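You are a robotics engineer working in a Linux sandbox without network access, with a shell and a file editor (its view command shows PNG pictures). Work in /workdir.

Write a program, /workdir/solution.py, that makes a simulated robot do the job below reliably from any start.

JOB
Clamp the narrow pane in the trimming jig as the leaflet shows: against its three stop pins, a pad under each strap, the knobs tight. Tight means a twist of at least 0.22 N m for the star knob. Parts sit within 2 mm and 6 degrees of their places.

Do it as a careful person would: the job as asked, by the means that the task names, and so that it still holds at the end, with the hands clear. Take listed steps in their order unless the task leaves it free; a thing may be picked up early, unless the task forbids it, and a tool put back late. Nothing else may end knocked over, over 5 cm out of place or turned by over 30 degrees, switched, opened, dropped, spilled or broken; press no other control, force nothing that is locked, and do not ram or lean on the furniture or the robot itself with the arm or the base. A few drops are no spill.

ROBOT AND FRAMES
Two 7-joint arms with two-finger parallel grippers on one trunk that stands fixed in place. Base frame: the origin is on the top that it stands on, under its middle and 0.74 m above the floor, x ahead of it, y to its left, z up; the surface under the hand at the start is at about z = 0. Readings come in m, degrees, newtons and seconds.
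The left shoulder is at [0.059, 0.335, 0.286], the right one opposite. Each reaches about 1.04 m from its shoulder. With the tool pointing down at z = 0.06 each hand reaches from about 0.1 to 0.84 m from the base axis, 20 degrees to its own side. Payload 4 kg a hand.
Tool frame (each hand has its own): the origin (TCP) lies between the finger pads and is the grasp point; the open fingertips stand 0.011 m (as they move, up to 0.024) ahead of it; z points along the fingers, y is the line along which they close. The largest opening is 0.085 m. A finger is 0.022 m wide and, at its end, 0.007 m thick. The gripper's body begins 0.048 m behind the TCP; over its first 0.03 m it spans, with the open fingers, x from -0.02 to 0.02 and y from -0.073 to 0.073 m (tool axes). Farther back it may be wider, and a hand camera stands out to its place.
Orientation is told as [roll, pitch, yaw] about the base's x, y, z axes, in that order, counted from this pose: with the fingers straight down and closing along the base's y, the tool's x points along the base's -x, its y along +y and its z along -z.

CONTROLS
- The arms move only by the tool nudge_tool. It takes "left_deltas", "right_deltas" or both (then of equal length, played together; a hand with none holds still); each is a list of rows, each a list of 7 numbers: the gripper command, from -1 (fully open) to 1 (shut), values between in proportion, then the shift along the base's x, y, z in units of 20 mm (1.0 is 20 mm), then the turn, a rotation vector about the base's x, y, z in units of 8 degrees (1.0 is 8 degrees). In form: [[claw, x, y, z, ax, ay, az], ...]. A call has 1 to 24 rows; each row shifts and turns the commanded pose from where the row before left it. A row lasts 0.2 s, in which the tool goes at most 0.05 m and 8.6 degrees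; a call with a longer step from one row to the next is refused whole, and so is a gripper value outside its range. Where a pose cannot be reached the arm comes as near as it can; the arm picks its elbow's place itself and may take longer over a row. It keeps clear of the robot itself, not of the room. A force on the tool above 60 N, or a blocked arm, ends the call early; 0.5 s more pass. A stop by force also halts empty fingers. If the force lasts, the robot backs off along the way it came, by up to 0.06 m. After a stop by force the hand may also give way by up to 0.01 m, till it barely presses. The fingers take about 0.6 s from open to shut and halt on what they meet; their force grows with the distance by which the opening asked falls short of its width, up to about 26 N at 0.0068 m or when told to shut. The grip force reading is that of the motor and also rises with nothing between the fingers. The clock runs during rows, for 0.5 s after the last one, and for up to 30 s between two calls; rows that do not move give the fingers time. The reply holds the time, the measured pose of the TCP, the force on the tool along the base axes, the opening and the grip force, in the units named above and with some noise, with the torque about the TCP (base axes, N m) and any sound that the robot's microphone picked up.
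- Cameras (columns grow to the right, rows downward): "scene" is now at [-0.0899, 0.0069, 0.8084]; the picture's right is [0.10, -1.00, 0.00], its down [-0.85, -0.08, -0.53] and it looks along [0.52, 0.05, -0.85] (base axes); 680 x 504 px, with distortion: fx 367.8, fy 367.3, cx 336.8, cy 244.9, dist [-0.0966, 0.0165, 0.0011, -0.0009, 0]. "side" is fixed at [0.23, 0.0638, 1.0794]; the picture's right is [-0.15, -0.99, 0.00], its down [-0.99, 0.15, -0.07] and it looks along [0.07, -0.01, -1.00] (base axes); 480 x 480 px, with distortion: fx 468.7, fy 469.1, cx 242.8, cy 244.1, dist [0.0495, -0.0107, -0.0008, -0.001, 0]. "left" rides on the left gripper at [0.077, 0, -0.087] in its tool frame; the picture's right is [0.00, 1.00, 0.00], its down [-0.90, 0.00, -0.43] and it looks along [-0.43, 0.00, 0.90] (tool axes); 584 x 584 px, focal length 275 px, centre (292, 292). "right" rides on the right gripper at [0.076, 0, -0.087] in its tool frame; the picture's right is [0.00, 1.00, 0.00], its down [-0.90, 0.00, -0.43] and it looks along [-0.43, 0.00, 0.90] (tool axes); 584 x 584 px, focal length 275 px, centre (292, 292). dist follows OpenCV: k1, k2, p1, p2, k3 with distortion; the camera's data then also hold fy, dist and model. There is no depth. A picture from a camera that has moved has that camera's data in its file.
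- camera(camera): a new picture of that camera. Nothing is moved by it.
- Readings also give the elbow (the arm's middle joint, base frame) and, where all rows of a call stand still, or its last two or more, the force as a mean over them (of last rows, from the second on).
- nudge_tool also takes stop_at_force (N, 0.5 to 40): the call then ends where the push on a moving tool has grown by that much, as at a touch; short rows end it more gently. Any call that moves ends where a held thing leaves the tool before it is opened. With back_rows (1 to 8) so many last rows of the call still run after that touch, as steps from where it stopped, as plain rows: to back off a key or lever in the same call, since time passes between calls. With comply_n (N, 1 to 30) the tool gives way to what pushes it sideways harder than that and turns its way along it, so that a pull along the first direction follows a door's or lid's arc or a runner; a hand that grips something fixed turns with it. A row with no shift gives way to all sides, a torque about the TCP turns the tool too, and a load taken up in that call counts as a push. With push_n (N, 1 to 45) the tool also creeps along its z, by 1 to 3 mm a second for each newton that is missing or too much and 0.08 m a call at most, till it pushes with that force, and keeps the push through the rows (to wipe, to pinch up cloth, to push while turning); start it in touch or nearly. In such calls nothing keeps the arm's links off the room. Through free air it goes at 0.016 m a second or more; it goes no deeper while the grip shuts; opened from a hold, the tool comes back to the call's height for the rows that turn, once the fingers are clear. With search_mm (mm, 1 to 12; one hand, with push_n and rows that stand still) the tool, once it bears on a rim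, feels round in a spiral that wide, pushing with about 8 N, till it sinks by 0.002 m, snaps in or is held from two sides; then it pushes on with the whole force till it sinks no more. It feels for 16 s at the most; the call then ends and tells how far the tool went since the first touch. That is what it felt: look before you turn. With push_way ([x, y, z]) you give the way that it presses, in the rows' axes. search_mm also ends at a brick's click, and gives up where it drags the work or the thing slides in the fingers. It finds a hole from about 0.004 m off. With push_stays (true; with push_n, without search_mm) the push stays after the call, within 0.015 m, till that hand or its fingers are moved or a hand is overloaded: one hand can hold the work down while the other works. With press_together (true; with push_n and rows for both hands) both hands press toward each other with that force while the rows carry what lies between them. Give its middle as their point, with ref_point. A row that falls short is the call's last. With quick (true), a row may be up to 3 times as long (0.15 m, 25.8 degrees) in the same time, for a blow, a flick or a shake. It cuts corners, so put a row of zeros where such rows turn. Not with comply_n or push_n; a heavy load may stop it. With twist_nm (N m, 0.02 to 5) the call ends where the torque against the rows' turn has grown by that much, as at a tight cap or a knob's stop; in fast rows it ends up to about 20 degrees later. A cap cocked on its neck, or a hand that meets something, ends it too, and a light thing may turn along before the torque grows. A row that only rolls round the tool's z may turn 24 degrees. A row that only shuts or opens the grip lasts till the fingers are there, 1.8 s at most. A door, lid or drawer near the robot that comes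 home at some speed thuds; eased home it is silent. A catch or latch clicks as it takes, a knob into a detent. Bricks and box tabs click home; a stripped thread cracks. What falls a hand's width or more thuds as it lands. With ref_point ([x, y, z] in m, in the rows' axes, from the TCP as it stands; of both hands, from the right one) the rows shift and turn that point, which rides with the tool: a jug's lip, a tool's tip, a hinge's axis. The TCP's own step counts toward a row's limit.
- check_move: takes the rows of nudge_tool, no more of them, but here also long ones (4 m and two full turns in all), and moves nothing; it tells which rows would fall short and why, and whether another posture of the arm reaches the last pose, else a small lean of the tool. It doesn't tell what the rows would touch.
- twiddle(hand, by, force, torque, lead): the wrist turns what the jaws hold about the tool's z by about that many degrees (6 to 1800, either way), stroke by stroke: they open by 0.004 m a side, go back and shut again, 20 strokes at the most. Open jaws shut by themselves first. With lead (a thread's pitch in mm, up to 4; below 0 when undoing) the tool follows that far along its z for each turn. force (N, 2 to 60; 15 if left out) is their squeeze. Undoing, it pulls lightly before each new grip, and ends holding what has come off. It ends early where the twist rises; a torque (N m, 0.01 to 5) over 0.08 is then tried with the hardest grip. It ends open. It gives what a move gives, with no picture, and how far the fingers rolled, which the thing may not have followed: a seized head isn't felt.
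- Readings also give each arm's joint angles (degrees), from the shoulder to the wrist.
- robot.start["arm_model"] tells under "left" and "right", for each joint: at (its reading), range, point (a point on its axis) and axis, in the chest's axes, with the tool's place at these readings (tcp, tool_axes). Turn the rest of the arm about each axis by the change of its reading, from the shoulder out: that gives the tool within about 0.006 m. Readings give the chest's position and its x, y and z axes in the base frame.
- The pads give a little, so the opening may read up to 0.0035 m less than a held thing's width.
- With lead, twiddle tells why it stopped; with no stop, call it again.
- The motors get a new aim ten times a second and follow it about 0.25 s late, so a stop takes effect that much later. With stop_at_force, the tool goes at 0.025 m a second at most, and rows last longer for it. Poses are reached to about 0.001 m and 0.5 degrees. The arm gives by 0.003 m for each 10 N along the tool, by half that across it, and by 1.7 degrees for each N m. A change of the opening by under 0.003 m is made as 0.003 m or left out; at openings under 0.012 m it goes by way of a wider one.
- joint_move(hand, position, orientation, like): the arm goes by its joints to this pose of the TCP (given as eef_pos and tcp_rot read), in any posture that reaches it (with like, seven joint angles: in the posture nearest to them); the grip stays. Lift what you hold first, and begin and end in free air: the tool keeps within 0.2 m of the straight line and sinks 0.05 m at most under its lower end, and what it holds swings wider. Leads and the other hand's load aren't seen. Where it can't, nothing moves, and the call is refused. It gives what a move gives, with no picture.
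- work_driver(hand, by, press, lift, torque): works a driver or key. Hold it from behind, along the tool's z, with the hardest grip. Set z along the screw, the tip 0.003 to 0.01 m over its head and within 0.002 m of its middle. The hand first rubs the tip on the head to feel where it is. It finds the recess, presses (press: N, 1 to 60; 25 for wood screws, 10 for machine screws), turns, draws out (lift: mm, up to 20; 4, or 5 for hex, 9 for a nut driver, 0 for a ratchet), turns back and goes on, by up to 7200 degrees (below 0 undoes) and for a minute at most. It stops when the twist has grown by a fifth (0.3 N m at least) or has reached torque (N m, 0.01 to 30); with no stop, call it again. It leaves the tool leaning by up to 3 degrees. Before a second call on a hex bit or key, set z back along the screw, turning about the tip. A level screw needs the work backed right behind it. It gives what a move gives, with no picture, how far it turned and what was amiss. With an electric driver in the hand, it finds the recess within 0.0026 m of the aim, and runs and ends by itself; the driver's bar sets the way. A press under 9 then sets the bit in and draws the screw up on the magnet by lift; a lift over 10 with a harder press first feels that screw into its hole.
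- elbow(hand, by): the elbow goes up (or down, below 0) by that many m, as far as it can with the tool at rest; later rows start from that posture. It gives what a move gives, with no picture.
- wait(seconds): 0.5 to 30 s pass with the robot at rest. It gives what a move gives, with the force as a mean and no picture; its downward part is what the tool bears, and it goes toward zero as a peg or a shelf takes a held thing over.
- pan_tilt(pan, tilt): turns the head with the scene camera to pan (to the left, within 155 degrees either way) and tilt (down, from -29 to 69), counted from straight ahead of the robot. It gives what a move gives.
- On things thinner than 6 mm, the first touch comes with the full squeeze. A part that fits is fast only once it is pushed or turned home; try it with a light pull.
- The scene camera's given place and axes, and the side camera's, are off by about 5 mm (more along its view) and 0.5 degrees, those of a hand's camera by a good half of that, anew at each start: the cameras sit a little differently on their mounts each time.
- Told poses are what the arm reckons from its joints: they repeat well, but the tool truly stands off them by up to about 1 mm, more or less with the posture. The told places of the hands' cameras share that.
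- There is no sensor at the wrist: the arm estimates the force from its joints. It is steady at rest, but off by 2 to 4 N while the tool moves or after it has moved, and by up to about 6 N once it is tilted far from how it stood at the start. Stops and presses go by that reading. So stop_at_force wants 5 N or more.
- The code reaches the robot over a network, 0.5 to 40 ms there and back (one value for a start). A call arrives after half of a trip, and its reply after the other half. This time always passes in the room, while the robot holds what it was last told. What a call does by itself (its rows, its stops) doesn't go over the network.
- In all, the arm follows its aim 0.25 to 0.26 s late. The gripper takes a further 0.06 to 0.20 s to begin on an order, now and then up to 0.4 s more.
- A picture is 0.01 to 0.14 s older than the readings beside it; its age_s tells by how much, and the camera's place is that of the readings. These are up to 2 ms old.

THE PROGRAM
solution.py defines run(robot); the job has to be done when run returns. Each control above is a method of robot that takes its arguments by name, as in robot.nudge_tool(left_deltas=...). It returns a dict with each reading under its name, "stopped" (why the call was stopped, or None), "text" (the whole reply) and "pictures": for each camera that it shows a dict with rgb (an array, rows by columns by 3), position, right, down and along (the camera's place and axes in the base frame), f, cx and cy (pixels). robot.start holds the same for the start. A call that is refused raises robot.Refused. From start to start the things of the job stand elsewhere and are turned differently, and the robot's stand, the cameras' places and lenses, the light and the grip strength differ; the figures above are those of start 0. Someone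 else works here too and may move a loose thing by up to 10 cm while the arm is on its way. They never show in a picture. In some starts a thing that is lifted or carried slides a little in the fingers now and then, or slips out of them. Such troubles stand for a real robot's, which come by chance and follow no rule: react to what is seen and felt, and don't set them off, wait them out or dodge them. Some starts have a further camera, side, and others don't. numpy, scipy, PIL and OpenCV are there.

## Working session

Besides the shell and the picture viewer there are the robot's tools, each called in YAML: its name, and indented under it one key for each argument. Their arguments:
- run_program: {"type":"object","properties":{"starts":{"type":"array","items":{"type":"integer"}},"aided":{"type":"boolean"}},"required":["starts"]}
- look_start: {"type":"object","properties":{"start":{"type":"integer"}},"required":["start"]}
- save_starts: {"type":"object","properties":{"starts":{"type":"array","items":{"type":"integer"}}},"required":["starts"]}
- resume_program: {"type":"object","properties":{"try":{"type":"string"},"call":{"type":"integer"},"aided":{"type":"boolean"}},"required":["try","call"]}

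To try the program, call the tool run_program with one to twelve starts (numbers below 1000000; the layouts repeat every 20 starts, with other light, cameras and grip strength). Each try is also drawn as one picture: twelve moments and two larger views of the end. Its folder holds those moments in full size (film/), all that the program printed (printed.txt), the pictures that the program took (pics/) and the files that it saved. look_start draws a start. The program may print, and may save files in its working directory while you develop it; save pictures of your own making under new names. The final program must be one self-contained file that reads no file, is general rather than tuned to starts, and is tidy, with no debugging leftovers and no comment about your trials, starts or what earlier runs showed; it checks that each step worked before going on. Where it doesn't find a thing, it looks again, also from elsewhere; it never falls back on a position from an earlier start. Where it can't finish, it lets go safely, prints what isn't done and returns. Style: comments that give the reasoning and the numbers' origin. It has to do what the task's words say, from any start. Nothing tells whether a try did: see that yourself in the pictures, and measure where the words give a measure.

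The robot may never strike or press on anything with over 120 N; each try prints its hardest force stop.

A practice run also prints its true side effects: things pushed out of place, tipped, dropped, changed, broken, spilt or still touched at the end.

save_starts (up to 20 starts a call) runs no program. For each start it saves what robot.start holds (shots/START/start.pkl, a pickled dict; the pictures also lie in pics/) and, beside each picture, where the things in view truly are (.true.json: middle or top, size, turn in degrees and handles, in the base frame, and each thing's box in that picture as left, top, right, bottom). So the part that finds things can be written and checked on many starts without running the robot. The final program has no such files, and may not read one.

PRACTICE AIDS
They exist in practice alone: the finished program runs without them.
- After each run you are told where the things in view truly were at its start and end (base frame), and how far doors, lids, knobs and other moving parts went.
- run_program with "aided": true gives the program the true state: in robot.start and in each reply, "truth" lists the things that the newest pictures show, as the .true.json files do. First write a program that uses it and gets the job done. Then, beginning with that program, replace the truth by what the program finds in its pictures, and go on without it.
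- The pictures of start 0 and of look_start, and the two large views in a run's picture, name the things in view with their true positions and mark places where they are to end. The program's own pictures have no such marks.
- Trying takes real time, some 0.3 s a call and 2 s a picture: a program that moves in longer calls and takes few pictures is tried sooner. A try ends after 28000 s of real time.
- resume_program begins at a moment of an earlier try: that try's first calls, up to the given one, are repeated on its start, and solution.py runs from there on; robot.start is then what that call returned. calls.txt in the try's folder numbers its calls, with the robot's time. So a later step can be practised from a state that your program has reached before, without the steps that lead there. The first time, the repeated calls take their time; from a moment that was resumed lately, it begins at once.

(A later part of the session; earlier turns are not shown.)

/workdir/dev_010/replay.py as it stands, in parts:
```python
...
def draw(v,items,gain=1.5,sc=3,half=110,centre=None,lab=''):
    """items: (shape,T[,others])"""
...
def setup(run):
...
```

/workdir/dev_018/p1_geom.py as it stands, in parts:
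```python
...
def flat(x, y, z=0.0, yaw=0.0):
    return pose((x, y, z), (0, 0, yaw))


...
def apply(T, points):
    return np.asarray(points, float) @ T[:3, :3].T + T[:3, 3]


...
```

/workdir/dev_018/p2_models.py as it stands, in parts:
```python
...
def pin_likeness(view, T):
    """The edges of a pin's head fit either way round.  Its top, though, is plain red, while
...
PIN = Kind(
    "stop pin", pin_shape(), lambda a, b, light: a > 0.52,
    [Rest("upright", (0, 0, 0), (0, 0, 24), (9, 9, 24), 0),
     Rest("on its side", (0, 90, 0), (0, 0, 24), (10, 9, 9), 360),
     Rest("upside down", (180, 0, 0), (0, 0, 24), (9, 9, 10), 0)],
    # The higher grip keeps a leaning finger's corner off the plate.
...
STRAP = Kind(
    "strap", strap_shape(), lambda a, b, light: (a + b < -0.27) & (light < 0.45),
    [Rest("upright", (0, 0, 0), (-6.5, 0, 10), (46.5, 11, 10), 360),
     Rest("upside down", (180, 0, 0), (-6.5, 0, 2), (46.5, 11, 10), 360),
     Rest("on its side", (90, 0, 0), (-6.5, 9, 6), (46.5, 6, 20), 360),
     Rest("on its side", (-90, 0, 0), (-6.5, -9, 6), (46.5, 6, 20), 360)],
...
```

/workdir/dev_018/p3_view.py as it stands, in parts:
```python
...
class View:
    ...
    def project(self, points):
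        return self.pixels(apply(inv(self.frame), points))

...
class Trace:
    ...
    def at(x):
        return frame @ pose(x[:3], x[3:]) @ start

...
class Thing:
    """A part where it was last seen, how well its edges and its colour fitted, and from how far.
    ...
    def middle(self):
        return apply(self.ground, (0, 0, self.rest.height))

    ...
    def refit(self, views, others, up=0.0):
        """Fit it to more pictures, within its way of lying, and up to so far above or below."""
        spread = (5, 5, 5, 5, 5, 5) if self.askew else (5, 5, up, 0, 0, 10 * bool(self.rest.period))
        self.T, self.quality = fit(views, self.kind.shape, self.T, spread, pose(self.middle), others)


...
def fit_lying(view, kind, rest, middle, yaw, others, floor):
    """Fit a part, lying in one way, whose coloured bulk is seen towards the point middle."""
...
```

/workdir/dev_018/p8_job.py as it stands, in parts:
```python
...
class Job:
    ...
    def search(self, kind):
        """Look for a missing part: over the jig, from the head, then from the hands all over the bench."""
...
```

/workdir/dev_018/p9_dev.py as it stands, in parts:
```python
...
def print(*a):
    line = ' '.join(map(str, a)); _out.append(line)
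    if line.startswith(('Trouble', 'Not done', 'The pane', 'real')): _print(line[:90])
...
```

View /tmp/a.png

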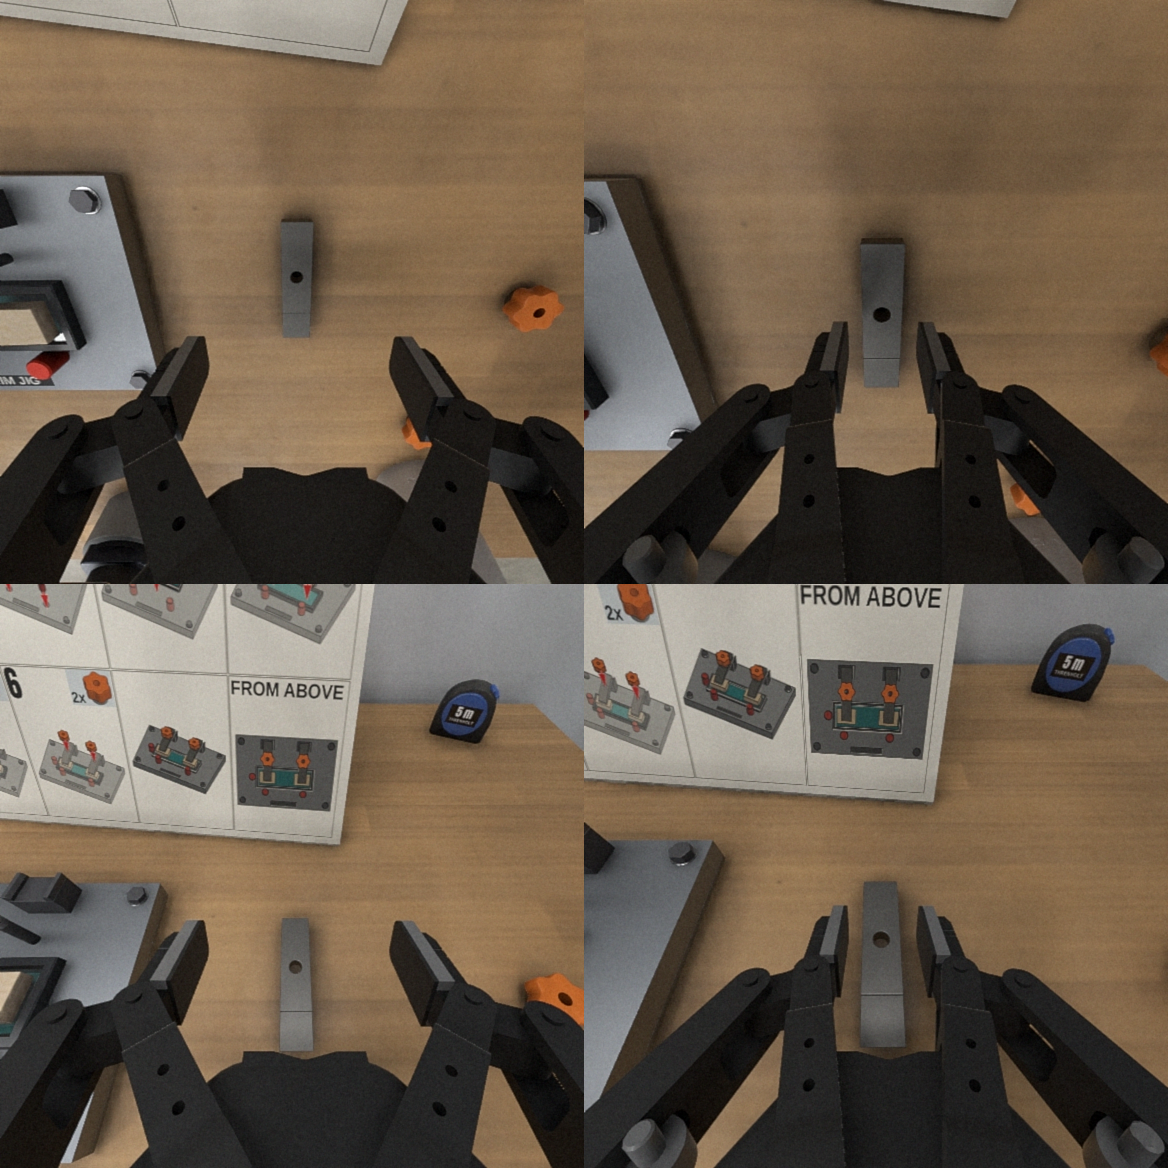

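```bash
cd /workdir && cat > /tmp/s.py <<'E'
exec(open('/workdir/dev/t_fall.py').read().split("\nif __name__")[0])
L,job,b=setup('019_start1001')
rows=[]
for i,j in ((92,93),(95,96)):
    views=[at(b,i),at(b,j)]
    ims=[]
    for rest in STRAP.rests[:2]:
        th=Thing(STRAP,rest,flat(324.5,-190,0,0)@rest.T,1,0); th.refit(views,[],0.5)
        print(rest.name,th.T[:3,3],th.quality)
        for v in views: ims.append(draw(v,[(STRAP.shape,th.T)],centre=v.project(th.middle+(-10,0,0)),half=90,sc=2.6,lab=rest.name))
    rows.append(np.hstack(ims))
cv2.imwrite('/tmp/a.png',np.vstack(rows))
E
python3 /tmp/s.py; sed -n '/^class Shape/,$p' dev/p1_geom.py
```

```text
upright [ 331.1  -190.22   -0.17] 0.7741291281540195
upside down [ 331.22 -190.19   12.03] 0.8441990748471085
upright [ 331.46 -189.8     0.04] 0.8129454315608639
upside down [ 331.31 -189.8    12.1 ] 0.8121146429343686
class Shape:
    """Solids and sample points on edges.  An edge has a way (its tangent) and the
    normals of its two faces; the outline of a cylinder is kept as axis and radius."""

    def __init__(self, spacing=2.0):
        self.spacing = spacing
        self.solids = []
        self.rows = np.zeros((0, 15))
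        self.likeness = lambda view, T: 1.0  # a further test of a pose, where edges alone mislead

    def add(self, points, ways, face_a, face_b, weight, radius=0.0, outline=False):
        rows = np.zeros((len(points), 15))
        rows[:, 0:3], rows[:, 3:6], rows[:, 6:9], rows[:, 9:12] = points, unit(ways), face_a, face_b
        rows[:, 12:] = weight, radius, outline
        self.rows = np.vstack([self.rows, rows])

    def _along(self, a, b):
        a, b = np.asarray(a, float), np.asarray(b, float)
        count = max(1, int(norm(b - a) / self.spacing + 0.27))
        return a + np.outer((np.arange(count) + 1.0) / (count + 1), b - a), b - a

    def line(self, a, b, face_a=EZ, face_b=EZ, weight=1.0):
        self.add(*self._along(a, b), face_a, face_b, weight)

    def loop(self, points, side=None, weight=1.0, face=EZ):
        """A level, anticlockwise polygon; side +1 if its walls face out, -1 if in."""
        for a, b in zip(points, np.roll(points, -1, 0)):
            self.line(a, b, face, face if side is None else side * unit(np.cross(b - a, EZ)), weight)

    def circle(self, radius, z, centre=(0, 0), face=EZ, wall=False, weight=1.0, count=24, outline=False):
        out = ring(1, 0, count=count)
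        self.add(ring(radius, z, centre, count), np.cross(EZ, out), face, out if wall else face, weight, 0, outline)

    def flank(self, radius, z0, z1, centre=(0, 0), weight=1.0):
        for side in (-1, 1):
            self.add(*self._along((*centre, z0), (*centre, z1)), EZ, EZ, weight, side * radius)

    def body(self, points, weight=1.0, foot=0.3):
        """A polyhedron with its sharp edges.  Those at its foot count less, since the
        shadow that gathers there blurs them."""
        solid = Solid(points, 2 * self.spacing)
        self.solids.append(solid)
        on = np.abs(solid.points @ solid.planes[:, :3].T + solid.planes[:, 3]) < 0.02
        low = solid.points[:, 2] < solid.points[:, 2].min() + 0.02
        for i, j in itertools.combinations(range(len(on)), 2):
            faces = solid.planes[on[i] & on[j], :3]
            if len(faces) == 2 and faces[0] @ faces[1] < 0.9:
                self.line(solid.points[i], solid.points[j], *faces, weight * (foot if low[i] and low[j] else 1))

    def fill(self, *points):
        self.solids.append(Solid(np.vstack(points)))

    def placed(self, T):
        return [solid.moved(T) for solid in self.solids]

    def edges(self, eye):
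        """Edge points and ways as seen from an eye (shape's frame), and which face it."""
        points, ways, radius = self.rows[:, :3], self.rows[:, 3:6], self.rows[:, 13:14]
        sight = eye - points
        across = sight - ways * (sight * ways).sum(1, keepdims=True)
        cos = np.minimum(np.abs(radius) / np.maximum(np.linalg.norm(across, axis=1, keepdims=True), 1e-6), 1)
        across = unit(across)
        points = points + np.abs(radius) * cos * across + radius * np.sqrt(1 - cos ** 2) * np.cross(ways, across)
        a, b = ((unit(sight) * self.rows[:, k:k + 3]).sum(1) > 0.02 for k in (6, 9))
        return points, ways, np.where(self.rows[:, 14] > 0, a ^ b, a | b) | (radius[:, 0] != 0)


def rectangle(x0, x1, y0, y1, z):
    return np.array([(x0, y0, z), (x1, y0, z), (x1, y1, z), (x0, y1, z)], float)
```

View /tmp/a.png

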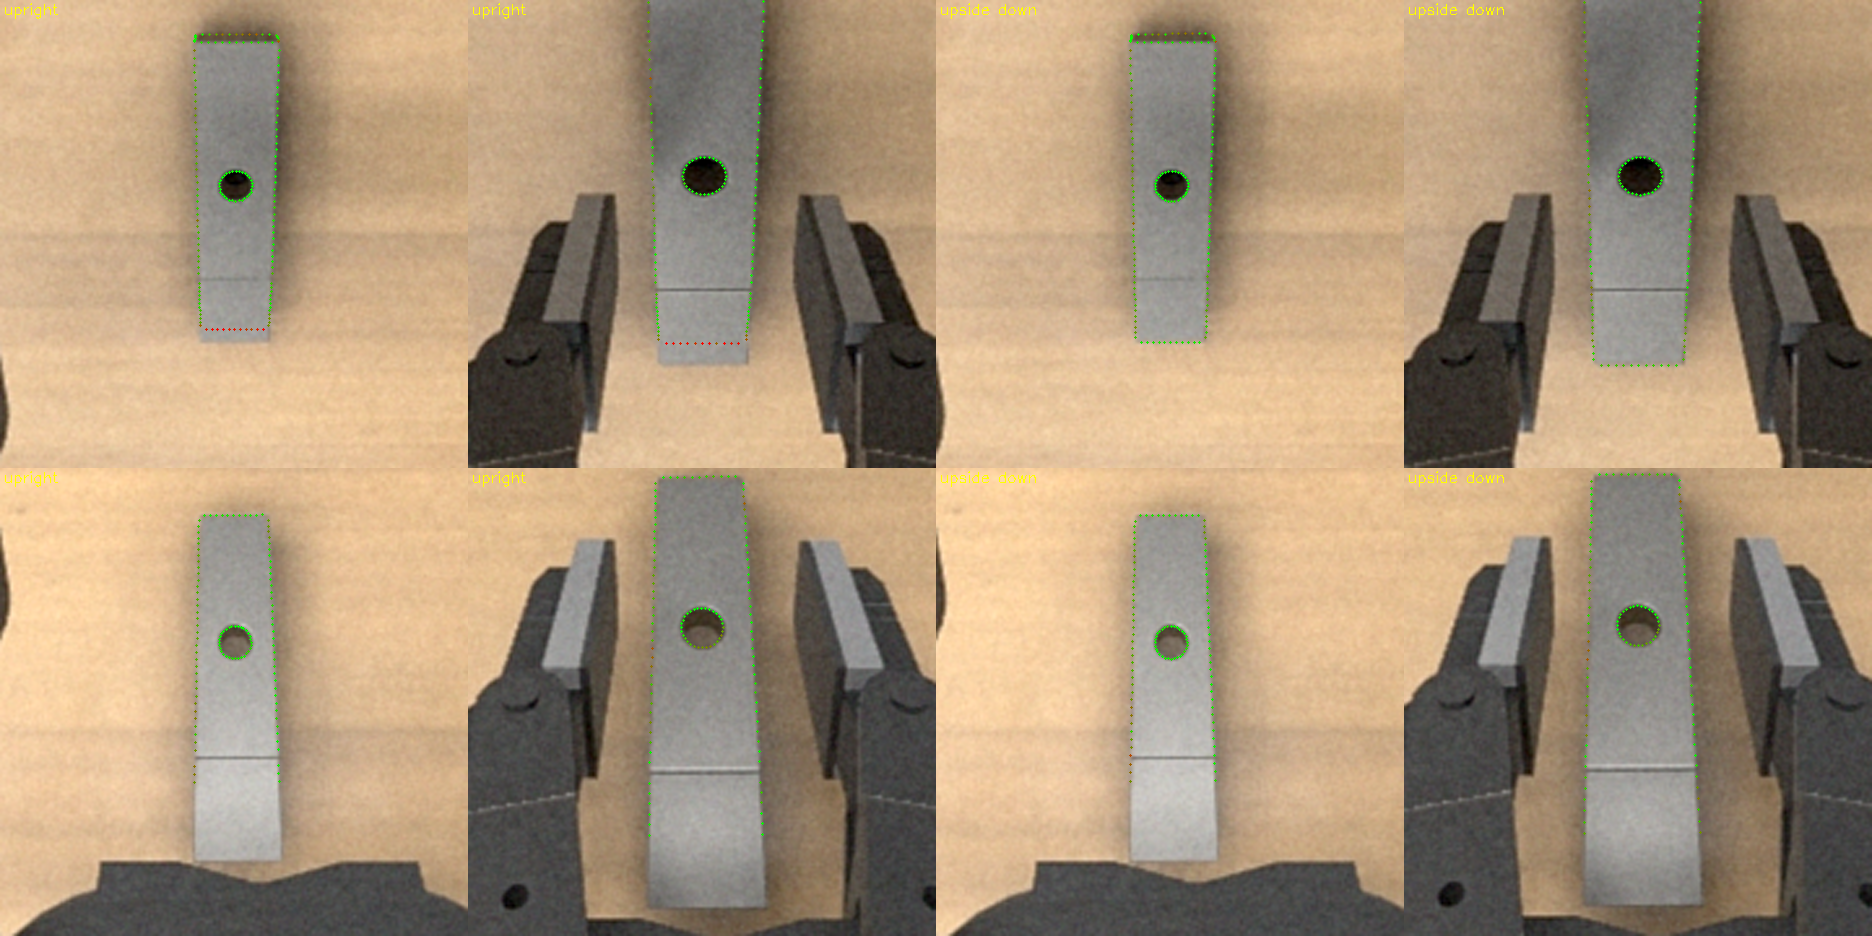

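```bash
cd /workdir && grep -n 'DROP\|Trouble\|nose\|pick strap\|put strap' runs/019_start1029/dev.txt | cut -c1-200 | sed -n 1,60p
```

```text
68:DROP tumble stop pin [315. 120. 145.]
69:Trouble: DROPPED stop pin.
178:DROP tumble stop pin [350.  79. 133.]
179:Trouble: DROPPED stop pin.
210:Trouble: the stop pin slipped out of the left hand.
306:DROP jig pane [288. 114. 109.]
307:Trouble: DROPPED pane.
356:Trouble: the pad isn't where it seemed to be.
375:DROP way pad [ 324. -274.   95.]
376:Trouble: DROPPED pad.
458:   pick strap upright [ 416. -180.   10.] left lean 0 cost 0.0 spare 12 None
464:      nose 0.88 0.63
470:   put strap in left strap [396.  44.  66.] lean 0 cost 0.7 spare 12
472:DROP tumble strap [ 407. -106.  125.]
473:Trouble: DROPPED strap.
536:   pick strap upright [ 390. -101.   30.] left lean 0 cost 2.2 spare 5 None
543:      nose 0.68 0.77
544:Trouble: the strap lies the other way up than it seemed.
555:   pick strap upside down [ 390. -101.   30.] left lean 0 cost 1.9 spare 5 None
561:      nose 0.8 0.66
567:   put strap on the bench [194. -95.  26.] lean 0 cost 0.2 spare 12
579:Trouble: the pad isn't where it seemed to be.
623:   pick strap upright [197. -98.  10.] left lean 0 cost 0.0 spare 12 None
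629:      nose 0.64 0.63
635:   put strap in left strap [396.  44.  66.] lean 0 cost 0.5 spare 12
658:   pick strap upright [ 442. -301.   10.] right lean 0 cost 0.0 spare 12 None
670:      nose 0.87 0.34
676:   put strap in right strap [396. -46.  67.] lean 0 cost 0.5 spare 12
678:DROP way strap [ 419. -171.   99.]
679:Trouble: DROPPED strap.
687:   pick strap upright [ 408. -161.   10.] right lean 0 cost 0.0 spare 12 None
693:      nose 0.41 0.72
694:Trouble: the strap lies the other way up than it seemed.
703:   pick strap upside down [ 407. -161.    9.] right lean 0 cost 0.0 spare 12 None
709:      nose 0.74 0.39
715:   put strap on the bench [200.  -8.  27.] lean 0 cost 0.4 spare 12
721:   pick strap upright [200.  -5.  10.] right lean 0 cost 0.4 spare 12 None
727:      nose 0.57 0.75
728:Trouble: the strap lies the other way up than it seemed.
740:   pick strap upside down [200.  -5.  10.] right lean 60 cost 10.2 spare 12 None
747:      nose 0.54 0.85
748:Trouble: the strap lies the other way up than it seemed.
755:   pick strap upright [199.  -5.  10.] right lean 0 cost 1.1 spare 12 None
762:      nose 0.39 0.76
763:Trouble: the strap lies the other way up than it seemed.
776:   pick strap upside down [199.  -5.  10.] right lean 60 cost 10.5 spare 12 None
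783:      nose 0.6 0.89
784:Trouble: the strap lies the other way up than it seemed.
791:   pick strap upright [199.  -5.  10.] right lean 0 cost 1.0 spare 12 None
798:      nose 0.39 0.78
799:Trouble: the strap lies the other way up than it seemed.
812:   pick strap upside down [199.  -5.   9.] right lean 60 cost 10.6 spare 12 None
819:      nose 0.66 0.89
820:Trouble: the strap lies the other way up than it seemed.
827:   pick strap upright [199.  -5.   9.] right lean 0 cost 1.1 spare 12 None
834:      nose 0.4 0.79
835:Trouble: the strap lies the other way up than it seemed.
860:   pick strap upside down [199.  -5.  10.] right lean 60 cost 10.5 spare 12 None
867:      nose 0.65 0.87
868:Trouble: the strap lies the other way up than it seemed.
```

```bash
cd /workdir && grep -v '^      \(jig\|cal\|judge\|hop\|load\)' runs/019_start1024/dev.txt | sed 's/things:.*; \(stop pin[^;]*\); star knob.*/things: \1/' | cut -c1-330 | sed -n 20,110p
```

```text
      gripped 17.9 [-1.4  0.  -0.9]
      [pic 11 call 55]
   put stop pin in end stop pin [355.  84.  49.] lean 0 cost 0.7 spare 12
      [pic 12 call 59]
      [pic 13 call 61]
      lowered [-0.28  0.16  1.74] [-0.1  0.9 -1.2]
      [pic 14 call 67]
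== left stop pin t=140
   pick stop pin upright [480. 219.  24.] left lean 0 cost 0.0 spare 12 None
      [pic 15 call 71]
      things: star knob [ 377. -278.   18.] 1.00/0.83; star knob [ 214. -214.   18.] 1.00/0.78; pad [215. -59.  11.] 1.00/0.87; pad [ 307. -283.   11.] 0.95/0.80; strap [ 467. -199.   10.] 0.89/0.84; strap [ 335. -194.   10.] 0.89/0.91; pin block [405. 270.  19.] 0.84/0.92; pane [277. 311.   7.] 0.59/0.68; stop pin ON ITS SIDE [
      [pic 16 call 74]
      two views [-0.14 -0.16 -0.13] 0.92 [480.4 219.   -0.1] 0.0 
      gripped 17.9 [-0.8 -0.6 -1.5]
      [pic 17 call 79]
   put stop pin in left stop pin [319.  50.  49.] lean 0 cost 0.6 spare 12
DROP way stop pin [416. 151. 110.]
Trouble: DROPPED stop pin.
== left stop pin t=170
      [pic 18 call 85]
      things: star knob [ 377. -278.   18.] 1.00/0.83; star knob [ 214. -214.   18.] 1.00/0.78; pad [ 307. -283.   11.] 0.95/0.80; strap [ 467. -199.   10.] 0.89/0.84; strap [ 335. -194.   10.] 0.89/0.91; pin block [406. 272.  19.] 0.54/0.86; pane [277. 306.   7.] 0.61/0.66; stop pin ON ITS SIDE [398. 177.   9.] 0.80/0.70; stop 
== left stop pin t=174
   pick stop pin on its side [420. 169.   9.] left lean 0 cost 1.8 spare 5 None
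      [pic 19 call 88]
      things: star knob [ 377. -278.   18.] 1.00/0.83; star knob [ 214. -214.   18.] 1.00/0.78; pad [ 307. -283.   11.] 0.95/0.80; strap [ 467. -199.   10.] 0.89/0.84; strap [ 335. -194.   10.] 0.89/0.91; pane [277. 306.   7.] 0.61/0.66; pad [218. -58.  11.] 1.00/0.86; pin block [406. 272.  19.] 0.78/0.89; stop pin [432. 169.  2
   pick stop pin upright [411. 176.  24.] left lean 0 cost 2.2 spare 5 None
      [pic 20 call 91]
      things: star knob [ 377. -278.   18.] 1.00/0.83; star knob [ 214. -214.   18.] 1.00/0.78; pad [ 307. -283.   11.] 0.95/0.80; strap [ 467. -199.   10.] 0.89/0.84; strap [ 335. -194.   10.] 0.89/0.91; pane [277. 306.   7.] 0.61/0.66; pad [218. -58.  11.] 1.00/0.86; pin block [405. 272.  19.] 0.78/0.86; stop pin ASKEW [409. 1
      [pic 21 call 94]
      two views [-3.3   1.74 -7.51] 0.55 [396.7 181.1   0.1] -12.5 ASKEW 24
      stopped: stopped in row 4 (left hand): the force on the tool changed by as much as was asked; the commanded pose now lies on the row's line, as far along as th
Trouble: the left hand met something.
== left stop pin t=241
      [pic 22 call 100]
      things: star knob [ 377. -278.   18.] 1.00/0.83; star knob [ 214. -214.   18.] 1.00/0.78; pad [ 307. -283.   11.] 0.95/0.80; strap [ 467. -199.   10.] 0.89/0.84; strap [ 335. -194.   10.] 0.89/0.91; pad [218. -58.  11.] 1.00/0.86; pin block [406. 272.  19.] 0.86/0.87; pane [277. 306.   7.] 0.65/0.65; stop pin ON ITS SIDE [
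== left stop pin t=246
   pick stop pin on its side [419. 169.   9.] left lean 0 cost 1.8 spare 5 None
      [pic 23 call 103]
      things: star knob [ 377. -278.   18.] 1.00/0.83; star knob [ 214. -214.   18.] 1.00/0.78; pad [ 307. -283.   11.] 0.95/0.80; strap [ 467. -199.   10.] 0.89/0.84; strap [ 335. -194.   10.] 0.89/0.91; pad [218. -58.  11.] 1.00/0.86; pane [277. 306.   7.] 0.65/0.65; pin block [406. 272.  19.] 0.77/0.87; stop pin ON ITS SIDE [
   pick stop pin upright [411. 176.  24.] left lean 0 cost 1.0 spare 12 None
      [pic 24 call 106]
      things: star knob [ 377. -278.   18.] 1.00/0.83; star knob [ 214. -214.   18.] 1.00/0.78; pad [ 307. -283.   11.] 0.95/0.80; strap [ 467. -199.   10.] 0.89/0.84; strap [ 335. -194.   10.] 0.89/0.91; pad [218. -58.  11.] 1.00/0.86; pin block [405. 272.  19.] 0.61/0.89; pane [276. 310.   7.] 0.53/0.56; stop pin ON ITS SIDE [
   pick stop pin on its side [419. 169.   9.] left lean 0 cost 2.0 spare 5 None
      [pic 25 call 109]
      things: star knob [ 377. -278.   18.] 1.00/0.83; star knob [ 214. -214.   18.] 1.00/0.78; pad [ 307. -283.   11.] 0.95/0.80; strap [ 467. -199.   10.] 0.89/0.84; strap [ 335. -194.   10.] 0.89/0.91; pad [218. -58.  11.] 1.00/0.86; pane [276. 310.   7.] 0.53/0.56; pin block [406. 272.  19.] 0.76/0.88; stop pin [412. 176.  2
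   pick stop pin upright [412. 176.  24.] left lean 0 cost 1.0 spare 12 None
      [pic 26 call 112]
      things: star knob [ 377. -278.   18.] 1.00/0.83; star knob [ 214. -214.   18.] 1.00/0.78; pad [ 307. -283.   11.] 0.95/0.80; strap [ 467. -199.   10.] 0.89/0.84; strap [ 335. -194.   10.] 0.89/0.91; pad [218. -58.  11.] 1.00/0.86; pin block [405. 272.  19.] 0.61/0.89; pane [276. 310.   7.] 0.55/0.56; stop pin ON ITS SIDE [
   pick stop pin on its side [419. 169.   9.] left lean 0 cost 2.0 spare 5 None
      [pic 27 call 115]
      things: star knob [ 377. -278.   18.] 1.00/0.83; star knob [ 214. -214.   18.] 1.00/0.78; pad [ 307. -283.   11.] 0.95/0.80; strap [ 467. -199.   10.] 0.89/0.84; strap [ 335. -194.   10.] 0.89/0.91; pad [218. -58.  11.] 1.00/0.86; pane [276. 310.   7.] 0.55/0.56; pin block [405. 272.  19.] 0.77/0.88; stop pin ON ITS SIDE [
   pick stop pin upright [411. 176.  24.] left lean 0 cost 1.0 spare 12 None
      [pic 28 call 118]
      things: star knob [ 377. -278.   18.] 1.00/0.83; star knob [ 214. -214.   18.] 1.00/0.78; pad [ 307. -283.   11.] 0.95/0.80; strap [ 467. -199.   10.] 0.89/0.84; strap [ 335. -194.   10.] 0.89/0.91; pad [218. -58.  11.] 1.00/0.86; pin block [405. 272.  19.] 0.61/0.90; pane [276. 310.   7.] 0.55/0.55; stop pin ON ITS SIDE [
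Trouble: the stop pin doesn't stay where it was seen.
== left stop pin t=413
      [pic 29 call 122]
      things: star knob [ 377. -278.   18.] 1.00/0.83; star knob [ 214. -214.   18.] 1.00/0.78; pad [ 307. -283.   11.] 0.95/0.80; strap [ 467. -199.   10.] 0.89/0.84; strap [ 335. -194.   10.] 0.89/0.91; pad [218. -58.  11.] 1.00/0.86; pin block [406. 272.  19.] 0.67/0.92; pane [277. 311.   7.] 0.65/0.57; stop pin ON ITS SIDE [
== left stop pin t=434
   pick stop pin on its side [419. 169.   9.] left lean 0 cost 2.0 spare 5 None
      [pic 30 call 125]
      things: star knob [ 377. -278.   18.] 1.00/0.83; star knob [ 214. -214.   18.] 1.00/0.78; pad [ 307. -283.   11.] 0.95/0.80; strap [ 467. -199.   10.] 0.89/0.84; strap [ 335. -194.   10.] 0.89/0.91; pad [218. -58.  11.] 1.00/0.86; pane [277. 311.   7.] 0.65/0.57; pin block [405. 272.  19.] 0.77/0.88; stop pin [411. 176.  2
   pick stop pin upright [411. 176.  24.] left lean 0 cost 1.0 spare 12 None
      [pic 31 call 128]
      things: star knob [ 377. -278.   18.] 1.00/0.83; star knob [ 214. -214.   18.] 1.00/0.78; pad [ 307. -283.   11.] 0.95/0.80; strap [ 467. -199.   10.] 0.89/0.84; strap [ 335. -194.   10.] 0.89/0.91; pad [218. -58.  11.] 1.00/0.86; pane [277. 311.   7.] 0.65/0.57; pin block [405. 272.  19.] 0.63/0.90; stop pin ON ITS SIDE [
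   pick stop pin on its side [419. 169.   9.] left lean 0 cost 2.1 spare 5 None
      [pic 32 call 131]
      things: star knob [ 377. -278.   18.] 1.00/0.83; star knob [ 214. -214.   18.] 1.00/0.78; pad [ 307. -283.   11.] 0.95/0.80; strap [ 467. -199.   10.] 0.89/0.84; strap [ 335. -194.   10.] 0.89/0.91; pad [218. -58.  11.] 1.00/0.86; pane [277. 311.   7.] 0.65/0.57; pin block [405. 272.  19.] 0.77/0.87; stop pin ON ITS SIDE [
   pick stop pin upright [411. 176.  24.] left lean 0 cost 1.0 spare 12 None
      [pic 33 call 134]
      things: star knob [ 377. -278.   18.] 1.00/0.83; star knob [ 214. -214.   18.] 1.00/0.78; pad [ 307. -283.   11.] 0.95/0.80; strap [ 467. -199.   10.] 0.89/0.84; strap [ 335. -194.   10.] 0.89/0.91; pad [218. -58.  11.] 1.00/0.86; pane [277. 311.   7.] 0.65/0.57; pin block [405. 272.  19.] 0.61/0.89; stop pin ON ITS SIDE [
   pick stop pin on its side [419. 170.   9.] left lean 0 cost 2.1 spare 5 None
      [pic 34 call 137]
      things: star knob [ 377. -278.   18.] 1.00/0.83; star knob [ 214. -214.   18.] 1.00/0.78; pad [ 307. -283.   11.] 0.95/0.80; strap [ 467. -199.   10.] 0.89/0.84; strap [ 335. -194.   10.] 0.89/0.91; pad [218. -58.  11.] 1.00/0.86; pane [277. 311.   7.] 0.65/0.57; pin block [406. 272.  19.] 0.77/0.88; stop pin [412. 176.  2
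   pick stop pin upright [412. 176.  24.] left lean 0 cost 1.0 spare 12 None
      [pic 35 call 140]
      things: star knob [ 377. -278.   18.] 1.00/0.83; star knob [ 214. -214.   18.] 1.00/0.78; pad [ 307. -283.   11.] 0.95/0.80; strap [ 467. -199.   10.] 0.89/0.84; strap [ 335. -194.   10.] 0.89/0.91; pad [218. -58.  11.] 1.00/0.86; pin block [406. 272.  19.] 0.61/0.90; pane [276. 311.   7.] 0.55/0.56; stop pin ON ITS SIDE [
Trouble: the stop pin doesn't stay where it was seen.
== left stop pin t=600
      [pic 36 call 144]
      things: star knob [ 377. -278.   18.] 1.00/0.83; star knob [ 214. -214.   18.] 1.00/0.78; pad [ 307. -283.   11.] 0.95/0.80; strap [ 467. -199.   10.] 0.89/0.84; strap [ 335. -194.   10.] 0.89/0.91; pad [218. -58.  11.] 1.00/0.86; pin block [406. 272.  19.] 0.67/0.93; pane [277. 311.   7.] 0.64/0.55; stop pin ON ITS SIDE [
== left stop pin t=620
   pick stop pin on its side [420. 169.   9.] left lean 0 cost 2.2 spare 5 None
      [pic 37 call 147]
      things: star knob [ 377. -278.   18.] 1.00/0.83; star knob [ 214. -214.   18.] 1.00/0.78; pad [ 307. -283.   11.] 0.95/0.80; strap [ 467. -199.   10.] 0.89/0.84; strap [ 335. -194.   10.] 0.89/0.91; pad [218. -58.  11.] 1.00/0.86; pane [277. 311.   7.] 0.64/0.55; pin block [405. 272.  19.] 0.77/0.87; stop pin [411. 176.  2
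   pick stop pin upright [411. 176.  24.] left lean 0 cost 1.0 spare 12 None
      [pic 38 call 150]
      things: star knob [ 377. -278.   18.] 1.00/0.83; star knob [ 214. -214.   18.] 1.00/0.78; pad [ 307. -283.   11.] 0.95/0.80; strap [ 467. -199.   10.] 0.89/0.84; strap [ 335. -194.   10.] 0.89/0.91; pad [218. -58.  11.] 1.00/0.86; pin block [406. 272.  19.] 0.61/0.90; pane [276. 311.   7.] 0.56/0.56; stop pin ON ITS SIDE [
   pick stop pin on its side [419. 169.   9.] left lean 0 cost 2.0 spare 5 None
      [pic 39 call 153]
      things: star knob [ 377. -278.   18.] 1.00/0.83; star knob [ 214. -214.   18.] 1.00/0.78; pad [ 307. -283.   11.] 0.95/0.80; strap [ 467. -199.   10.] 0.89/0.84; strap [ 335. -194.   10.] 0.89/0.91; pad [218. -58.  11.] 1.00/0.86; pane [276. 311.   7.] 0.56/0.56; pin block [405. 272.  19.] 0.77/0.89; stop pin [411. 176.  2
```

```bash
cd /workdir && cat > /tmp/s.py <<'E'
exec(open('/workdir/dev/t_fall.py').read().split("\nif __name__")[0])
L,job,b=setup('019_start1024')
ims=[]
for i in (18,19,20,21,23,24,25,26):
    v=at(b,i)
    ims.append(draw(v,[],centre=v.project(np.array([410,172,9.])),half=70,sc=3,lab=str(i)))
    print(i,[(t['centre'],t['yaw'],t['tilt']) for t in L['log'][i]['read']['truth_of'] if t['name']=='stop pin'])
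cv2.imwrite('/tmp/a.png',np.vstack([np.hstack(ims[:4]),np.hstack(ims[4:])]))
E
python3 /tmp/s.py; grep 'things:' runs/019_start1024/dev.txt | sed -n 5,16p | grep -o 'stop pin[^;]*\|things' | tr '\n' ' ' | sed 's/things/\n/g'
```

```text
18 [([0.355, 0.084, 0.023], 25.0, 0), ([0.398, 0.17, 0.009], 2.0, 90), ([0.42, 0.162, 0.009], -175.0, 90)]
19 [([0.355, 0.084, 0.023], 25.0, 0), ([0.398, 0.17, 0.009], 2.0, 90), ([0.42, 0.162, 0.009], -175.0, 90)]
20 [([0.355, 0.084, 0.023], 25.0, 0), ([0.398, 0.17, 0.009], 2.0, 90), ([0.42, 0.162, 0.009], -175.0, 90)]
21 [([0.355, 0.084, 0.023], 25.0, 0), ([0.398, 0.17, 0.009], 2.0, 90), ([0.42, 0.162, 0.009], -175.0, 90)]
23 [([0.355, 0.084, 0.023], 25.0, 0), ([0.398, 0.17, 0.009], 2.0, 90), ([0.42, 0.162, 0.009], -175.0, 90)]
24 [([0.355, 0.084, 0.023], 25.0, 0), ([0.398, 0.17, 0.009], 2.0, 90), ([0.42, 0.162, 0.009], -175.0, 90)]
25 [([0.355, 0.084, 0.023], 25.0, 0), ([0.398, 0.17, 0.009], 2.0, 90), ([0.42, 0.162, 0.009], -175.0, 90)]
26 [([0.355, 0.084, 0.023], 25.0, 0), ([0.398, 0.17, 0.009], 2.0, 90), ([0.42, 0.162, 0.009], -175.0, 90)]

 stop pin [432. 169.  24.] 0.86/0.56 stop pin [411. 176.  24.] 0.86/0.64 
 stop pin ASKEW [409. 177.  30.] 0.86/0.71 stop pin ON ITS SIDE [419. 169.   9.] 0.81/0.73 
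 stop pin ON ITS SIDE [398. 176.   9.] 0.83/0.71 stop pin ON ITS SIDE [419. 169.   9.] 0.74/0.66 
 stop pin ON ITS SIDE [420. 169.   9.] 0.80/0.65 stop pin [411. 176.  24.] 0.80/0.61 
 stop pin ON ITS SIDE [398. 177.   9.] 0.83/0.81 stop pin ON ITS SIDE [419. 169.   9.] 0.66/0.75 
 stop pin [412. 176.  24.] 0.86/0.65 stop pin ON ITS SIDE [420. 169.   9.] 0.80/0.73 
 stop pin ON ITS SIDE [398. 177.   9.] 0.83/0.84 stop pin ON ITS SIDE [419. 169.   9.] 0.78/0.77 
 stop pin ON ITS SIDE [420. 169.   9.] 0.80/0.64 stop pin [411. 176.  24.] 0.80/0.66 
 stop pin ON ITS SIDE [398. 177.   9.] 0.83/0.84 stop pin ON ITS SIDE [419. 169.   9.] 0.78/0.72 
 stop pin ON ITS SIDE [398. 177.   9.] 0.83/0.84 stop pin ON ITS SIDE [419. 169.   9.] 0.66/0.77 
 stop pin [411. 176.  24.] 0.86/0.61 stop pin ON ITS SIDE [419. 169.   9.] 0.74/0.76 
 stop pin ON ITS SIDE [398. 177.   9.] 0.83/0.83 stop pin ON ITS SIDE [419. 169.   9.] 0.66/0.77 
```

View /tmp/a.png

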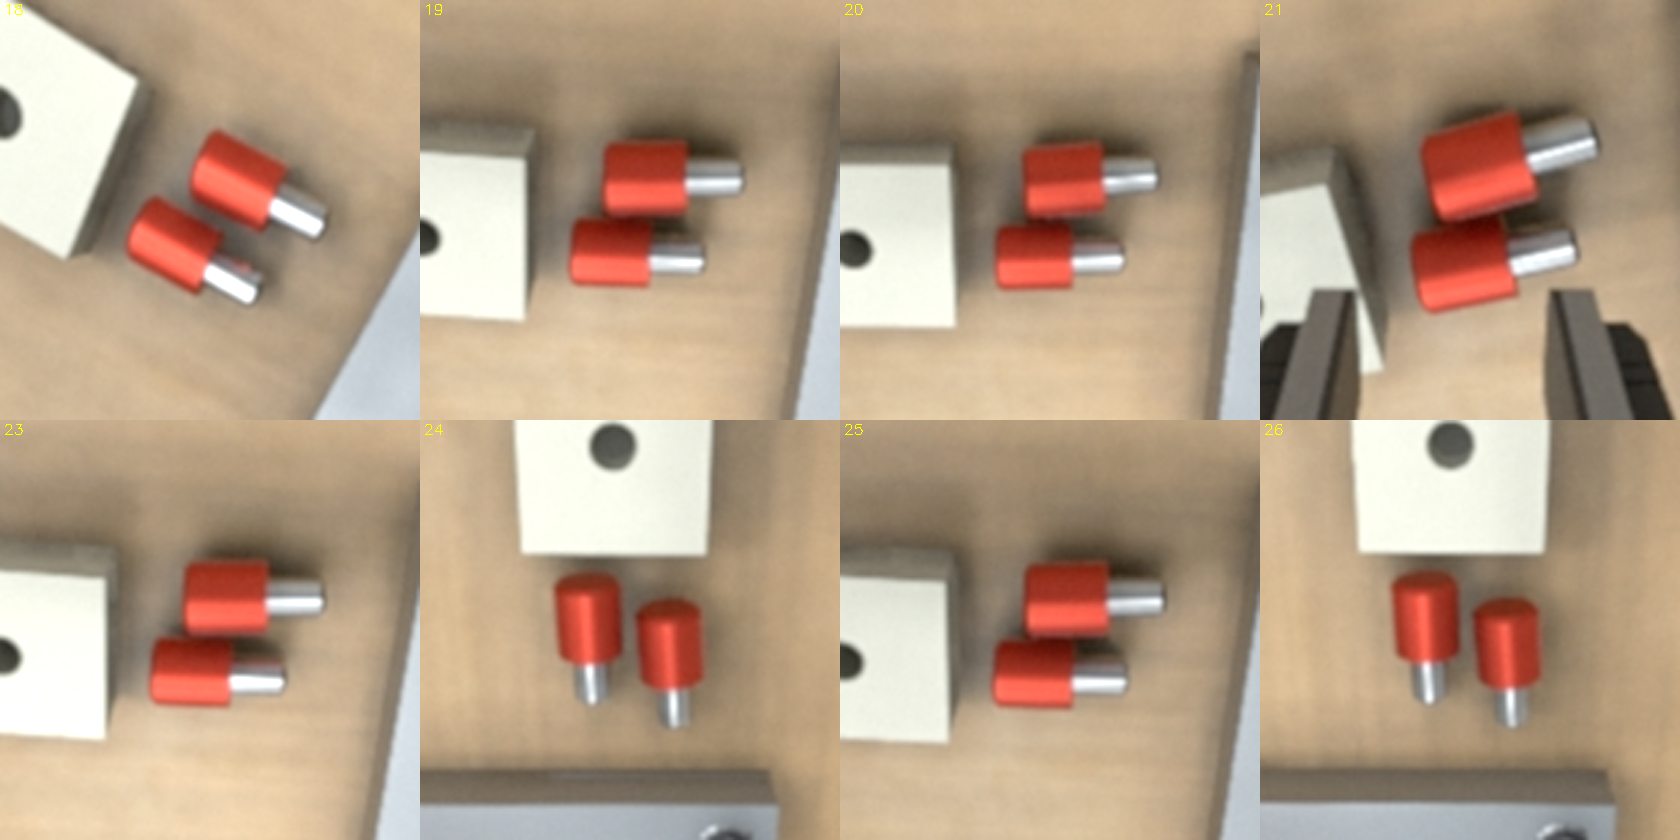

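```bash
cd /workdir && cat > /tmp/s.py <<'E'
exec(open('/workdir/dev/t_fall.py').read().split("\nif __name__")[0])
L,job,b=setup('019_start1024')
ims=[]
for i in (19,20,23,25):
    v=at(b,i)
    for m in ((398,177,9),(420,169,9)):
        for rest in PIN.rests:
            th=fit_lying(v,PIN,rest,np.array(m,float),0,[],0)
            print(i,m,rest.name,th.middle.round(1),round(th.quality,2),round(pin_likeness(v,th.T),2))
            if m[0]==398 and rest is not PIN.rests[2]: ims.append(draw(v,[(PIN.shape,th.T)],centre=v.project(np.array([410,172,9.])),half=45,sc=5,lab=str(i)))
cv2.imwrite('/tmp/a.png',np.vstack([np.hstack(ims[:4]),np.hstack(ims[4:])]))
E
python3 /tmp/s.py
```

```text
19 (398, 177, 9) upright [411.4 176.   24. ] 0.65 1.0
19 (398, 177, 9) on its side [398.  176.5   9. ] 0.67 1.0
19 (398, 177, 9) upside down [400.  176.4  10. ] 0.22 0.6
19 (420, 169, 9) upright [428.3 169.1  24. ] 0.47 1.0
19 (420, 169, 9) on its side [419.9 169.1   9. ] 0.61 1.0
19 (420, 169, 9) upside down [425.  170.4  10. ] 0.18 0.6
20 (398, 177, 9) upright [404.  176.3  24. ] 0.46 0.95
20 (398, 177, 9) on its side [397.9 176.6   9. ] 0.65 1.0
20 (398, 177, 9) upside down [398.7 176.8  10. ] 0.17 0.6
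20 (420, 169, 9) upright [427.2 170.1  24. ] 0.52 1.0
20 (420, 169, 9) on its side [419.3 169.2   9. ] 0.73 1.0
20 (420, 169, 9) upside down [423.3 170.7  10. ] 0.21 0.6
23 (398, 177, 9) upright [411.5 175.8  24. ] 0.62 1.0
23 (398, 177, 9) on its side [397.9 176.4   9. ] 0.64 1.0
23 (398, 177, 9) upside down [400.6 177.4  10. ] 0.16 0.6
23 (420, 169, 9) upright [427.9 169.1  24. ] 0.49 1.0
23 (420, 169, 9) on its side [419.9 169.2   9. ] 0.65 1.0
23 (420, 169, 9) upside down [425.  170.4  10. ] 0.18 0.6
25 (398, 177, 9) upright [411.9 175.8  24. ] 0.66 1.0
25 (398, 177, 9) on its side [398.3 176.3   9. ] 0.66 1.0
25 (398, 177, 9) upside down [400.4 176.7  10. ] 0.21 0.6
25 (420, 169, 9) upright [430.2 169.3  24. ] 0.53 1.0
25 (420, 169, 9) on its side [419.7 169.    9. ] 0.73 1.0
25 (420, 169, 9) upside down [424.9 170.6  10. ] 0.19 0.6
```

View /tmp/a.png

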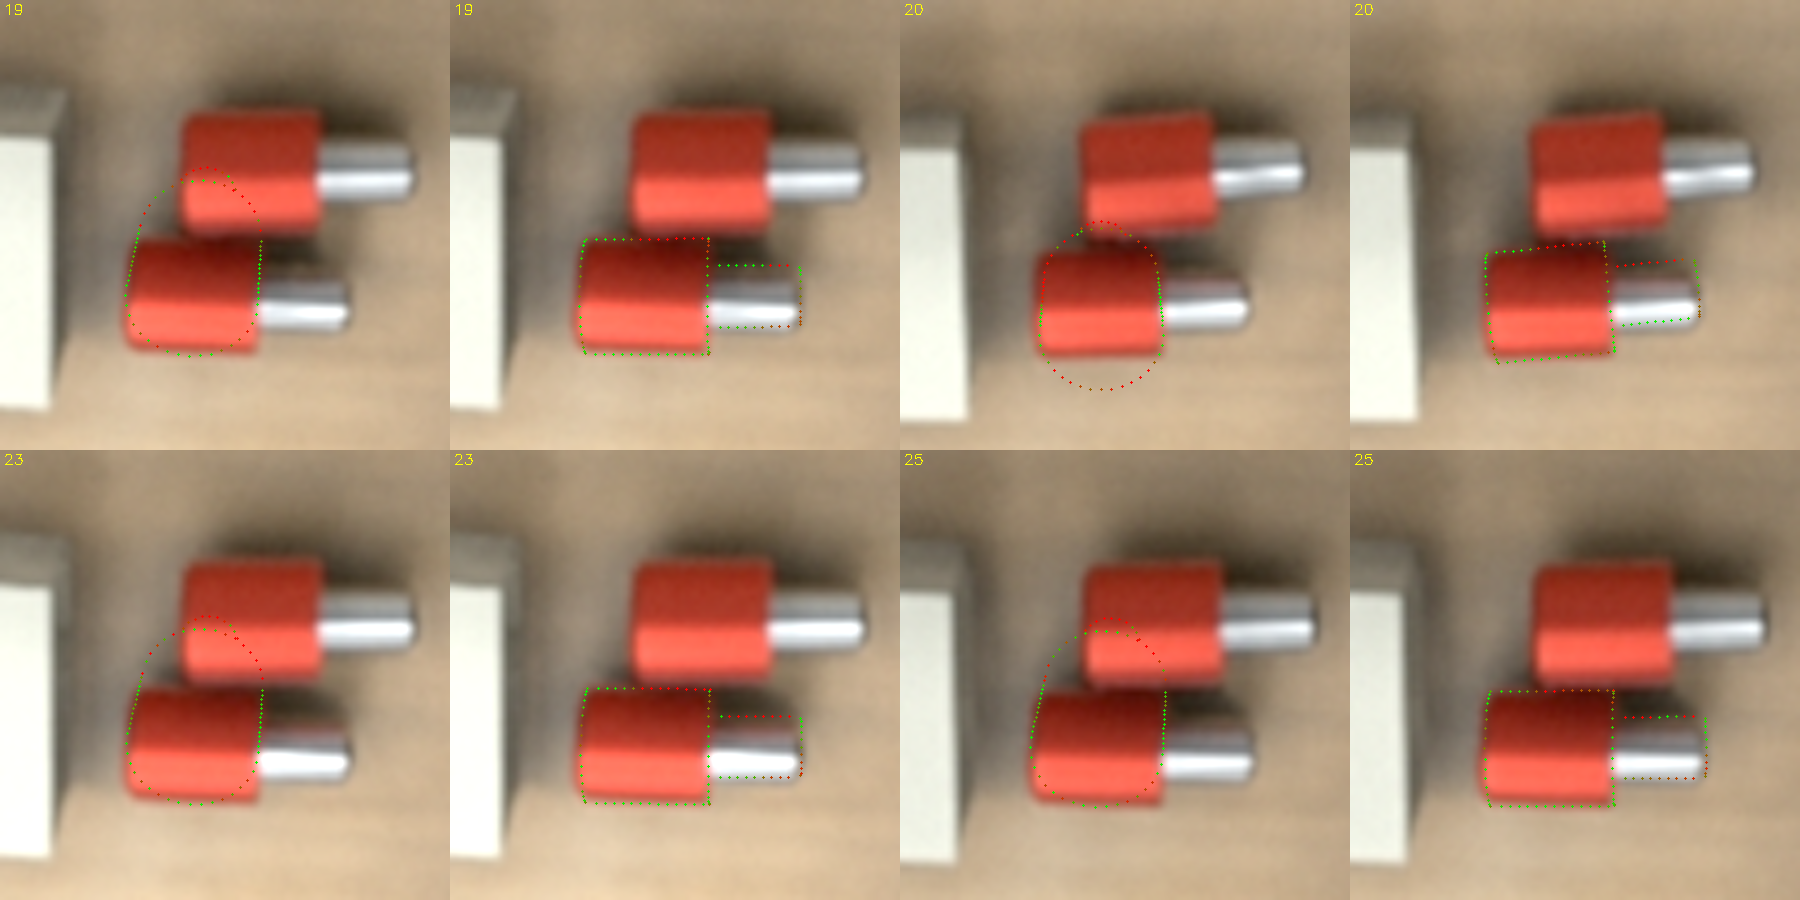

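```bash
cd /workdir && grep -h '      nose' runs/01[678]_*/dev.txt | awk '{printf "%.2f ", $2-$3}' | tr ' ' '\n' | sort -n | tr '\n' ' '; echo; cat > /tmp/s.py <<'E'
exec(open('/workdir/dev/t_fall.py').read().split("\nif __name__")[0])
L,job,b=setup('019_start1029')
txt=open('/workdir/runs/019_start1029/dev.txt').read().split('\n')
pics=[int(re.search(r'pic (\d+)',l)[1]) for l in txt[622:629] if '[pic' in l]; print(pics)
print([t for t in L['log'][pics[0]]['read']['truth_of'] if 'strap' in t['name']])
views=[at(b,i) for i in pics]
ims=[]
for rest in STRAP.rests[:2]:
    th=fit_lying(views[0],STRAP,rest,np.array([197,-98,10.]),0,[],0); th.refit(views,[],0.5)
    print(rest.name,th.T[:3,3],th.quality)
    for v in views: ims.append(draw(v,[(STRAP.shape,th.T)],centre=v.project(apply(th.T,(-20,0,6))),half=90,sc=2.6,lab=rest.name))
cv2.imwrite('/tmp/a.png',np.hstack(ims))
E
python3 /tmp/s.py
```

```text
-0.18 0.11 0.13 0.13 0.14 0.17 0.18 0.19 0.20 0.20 0.20 0.20 0.20 0.21 0.22 0.22 0.23 0.24 0.25 0.25 0.26 0.27 0.28 0.38 0.38 0.39 0.42 0.42 0.43 0.44 0.44 0.47 0.49 0.49 0.50 0.52 0.52 0.52 0.52 0.53 0.55 0.55 0.55 0.55 0.58 0.59 0.59 0.59 0.60 0.61 0.66 
[110, 111]
[{'name': 'short clamp strap', 'centre': [0.198, -0.097, 0.006], 'size': [0.022, 0.093, 0.012], 'yaw': -135.0, 'tilt': 180, 'foot_top_z': [0.0, 0.012]}, {'name': 'short clamp strap', 'centre': [0.443, -0.299, 0.006], 'size': [0.022, 0.093, 0.012], 'yaw': 21.0, 'tilt': 0, 'foot_top_z': [0.0, 0.012]}]
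upright [192.79 -92.96   0.23] 0.26328657131781497
upside down [192.75 -93.03  12.16] 0.2998904690884626
```

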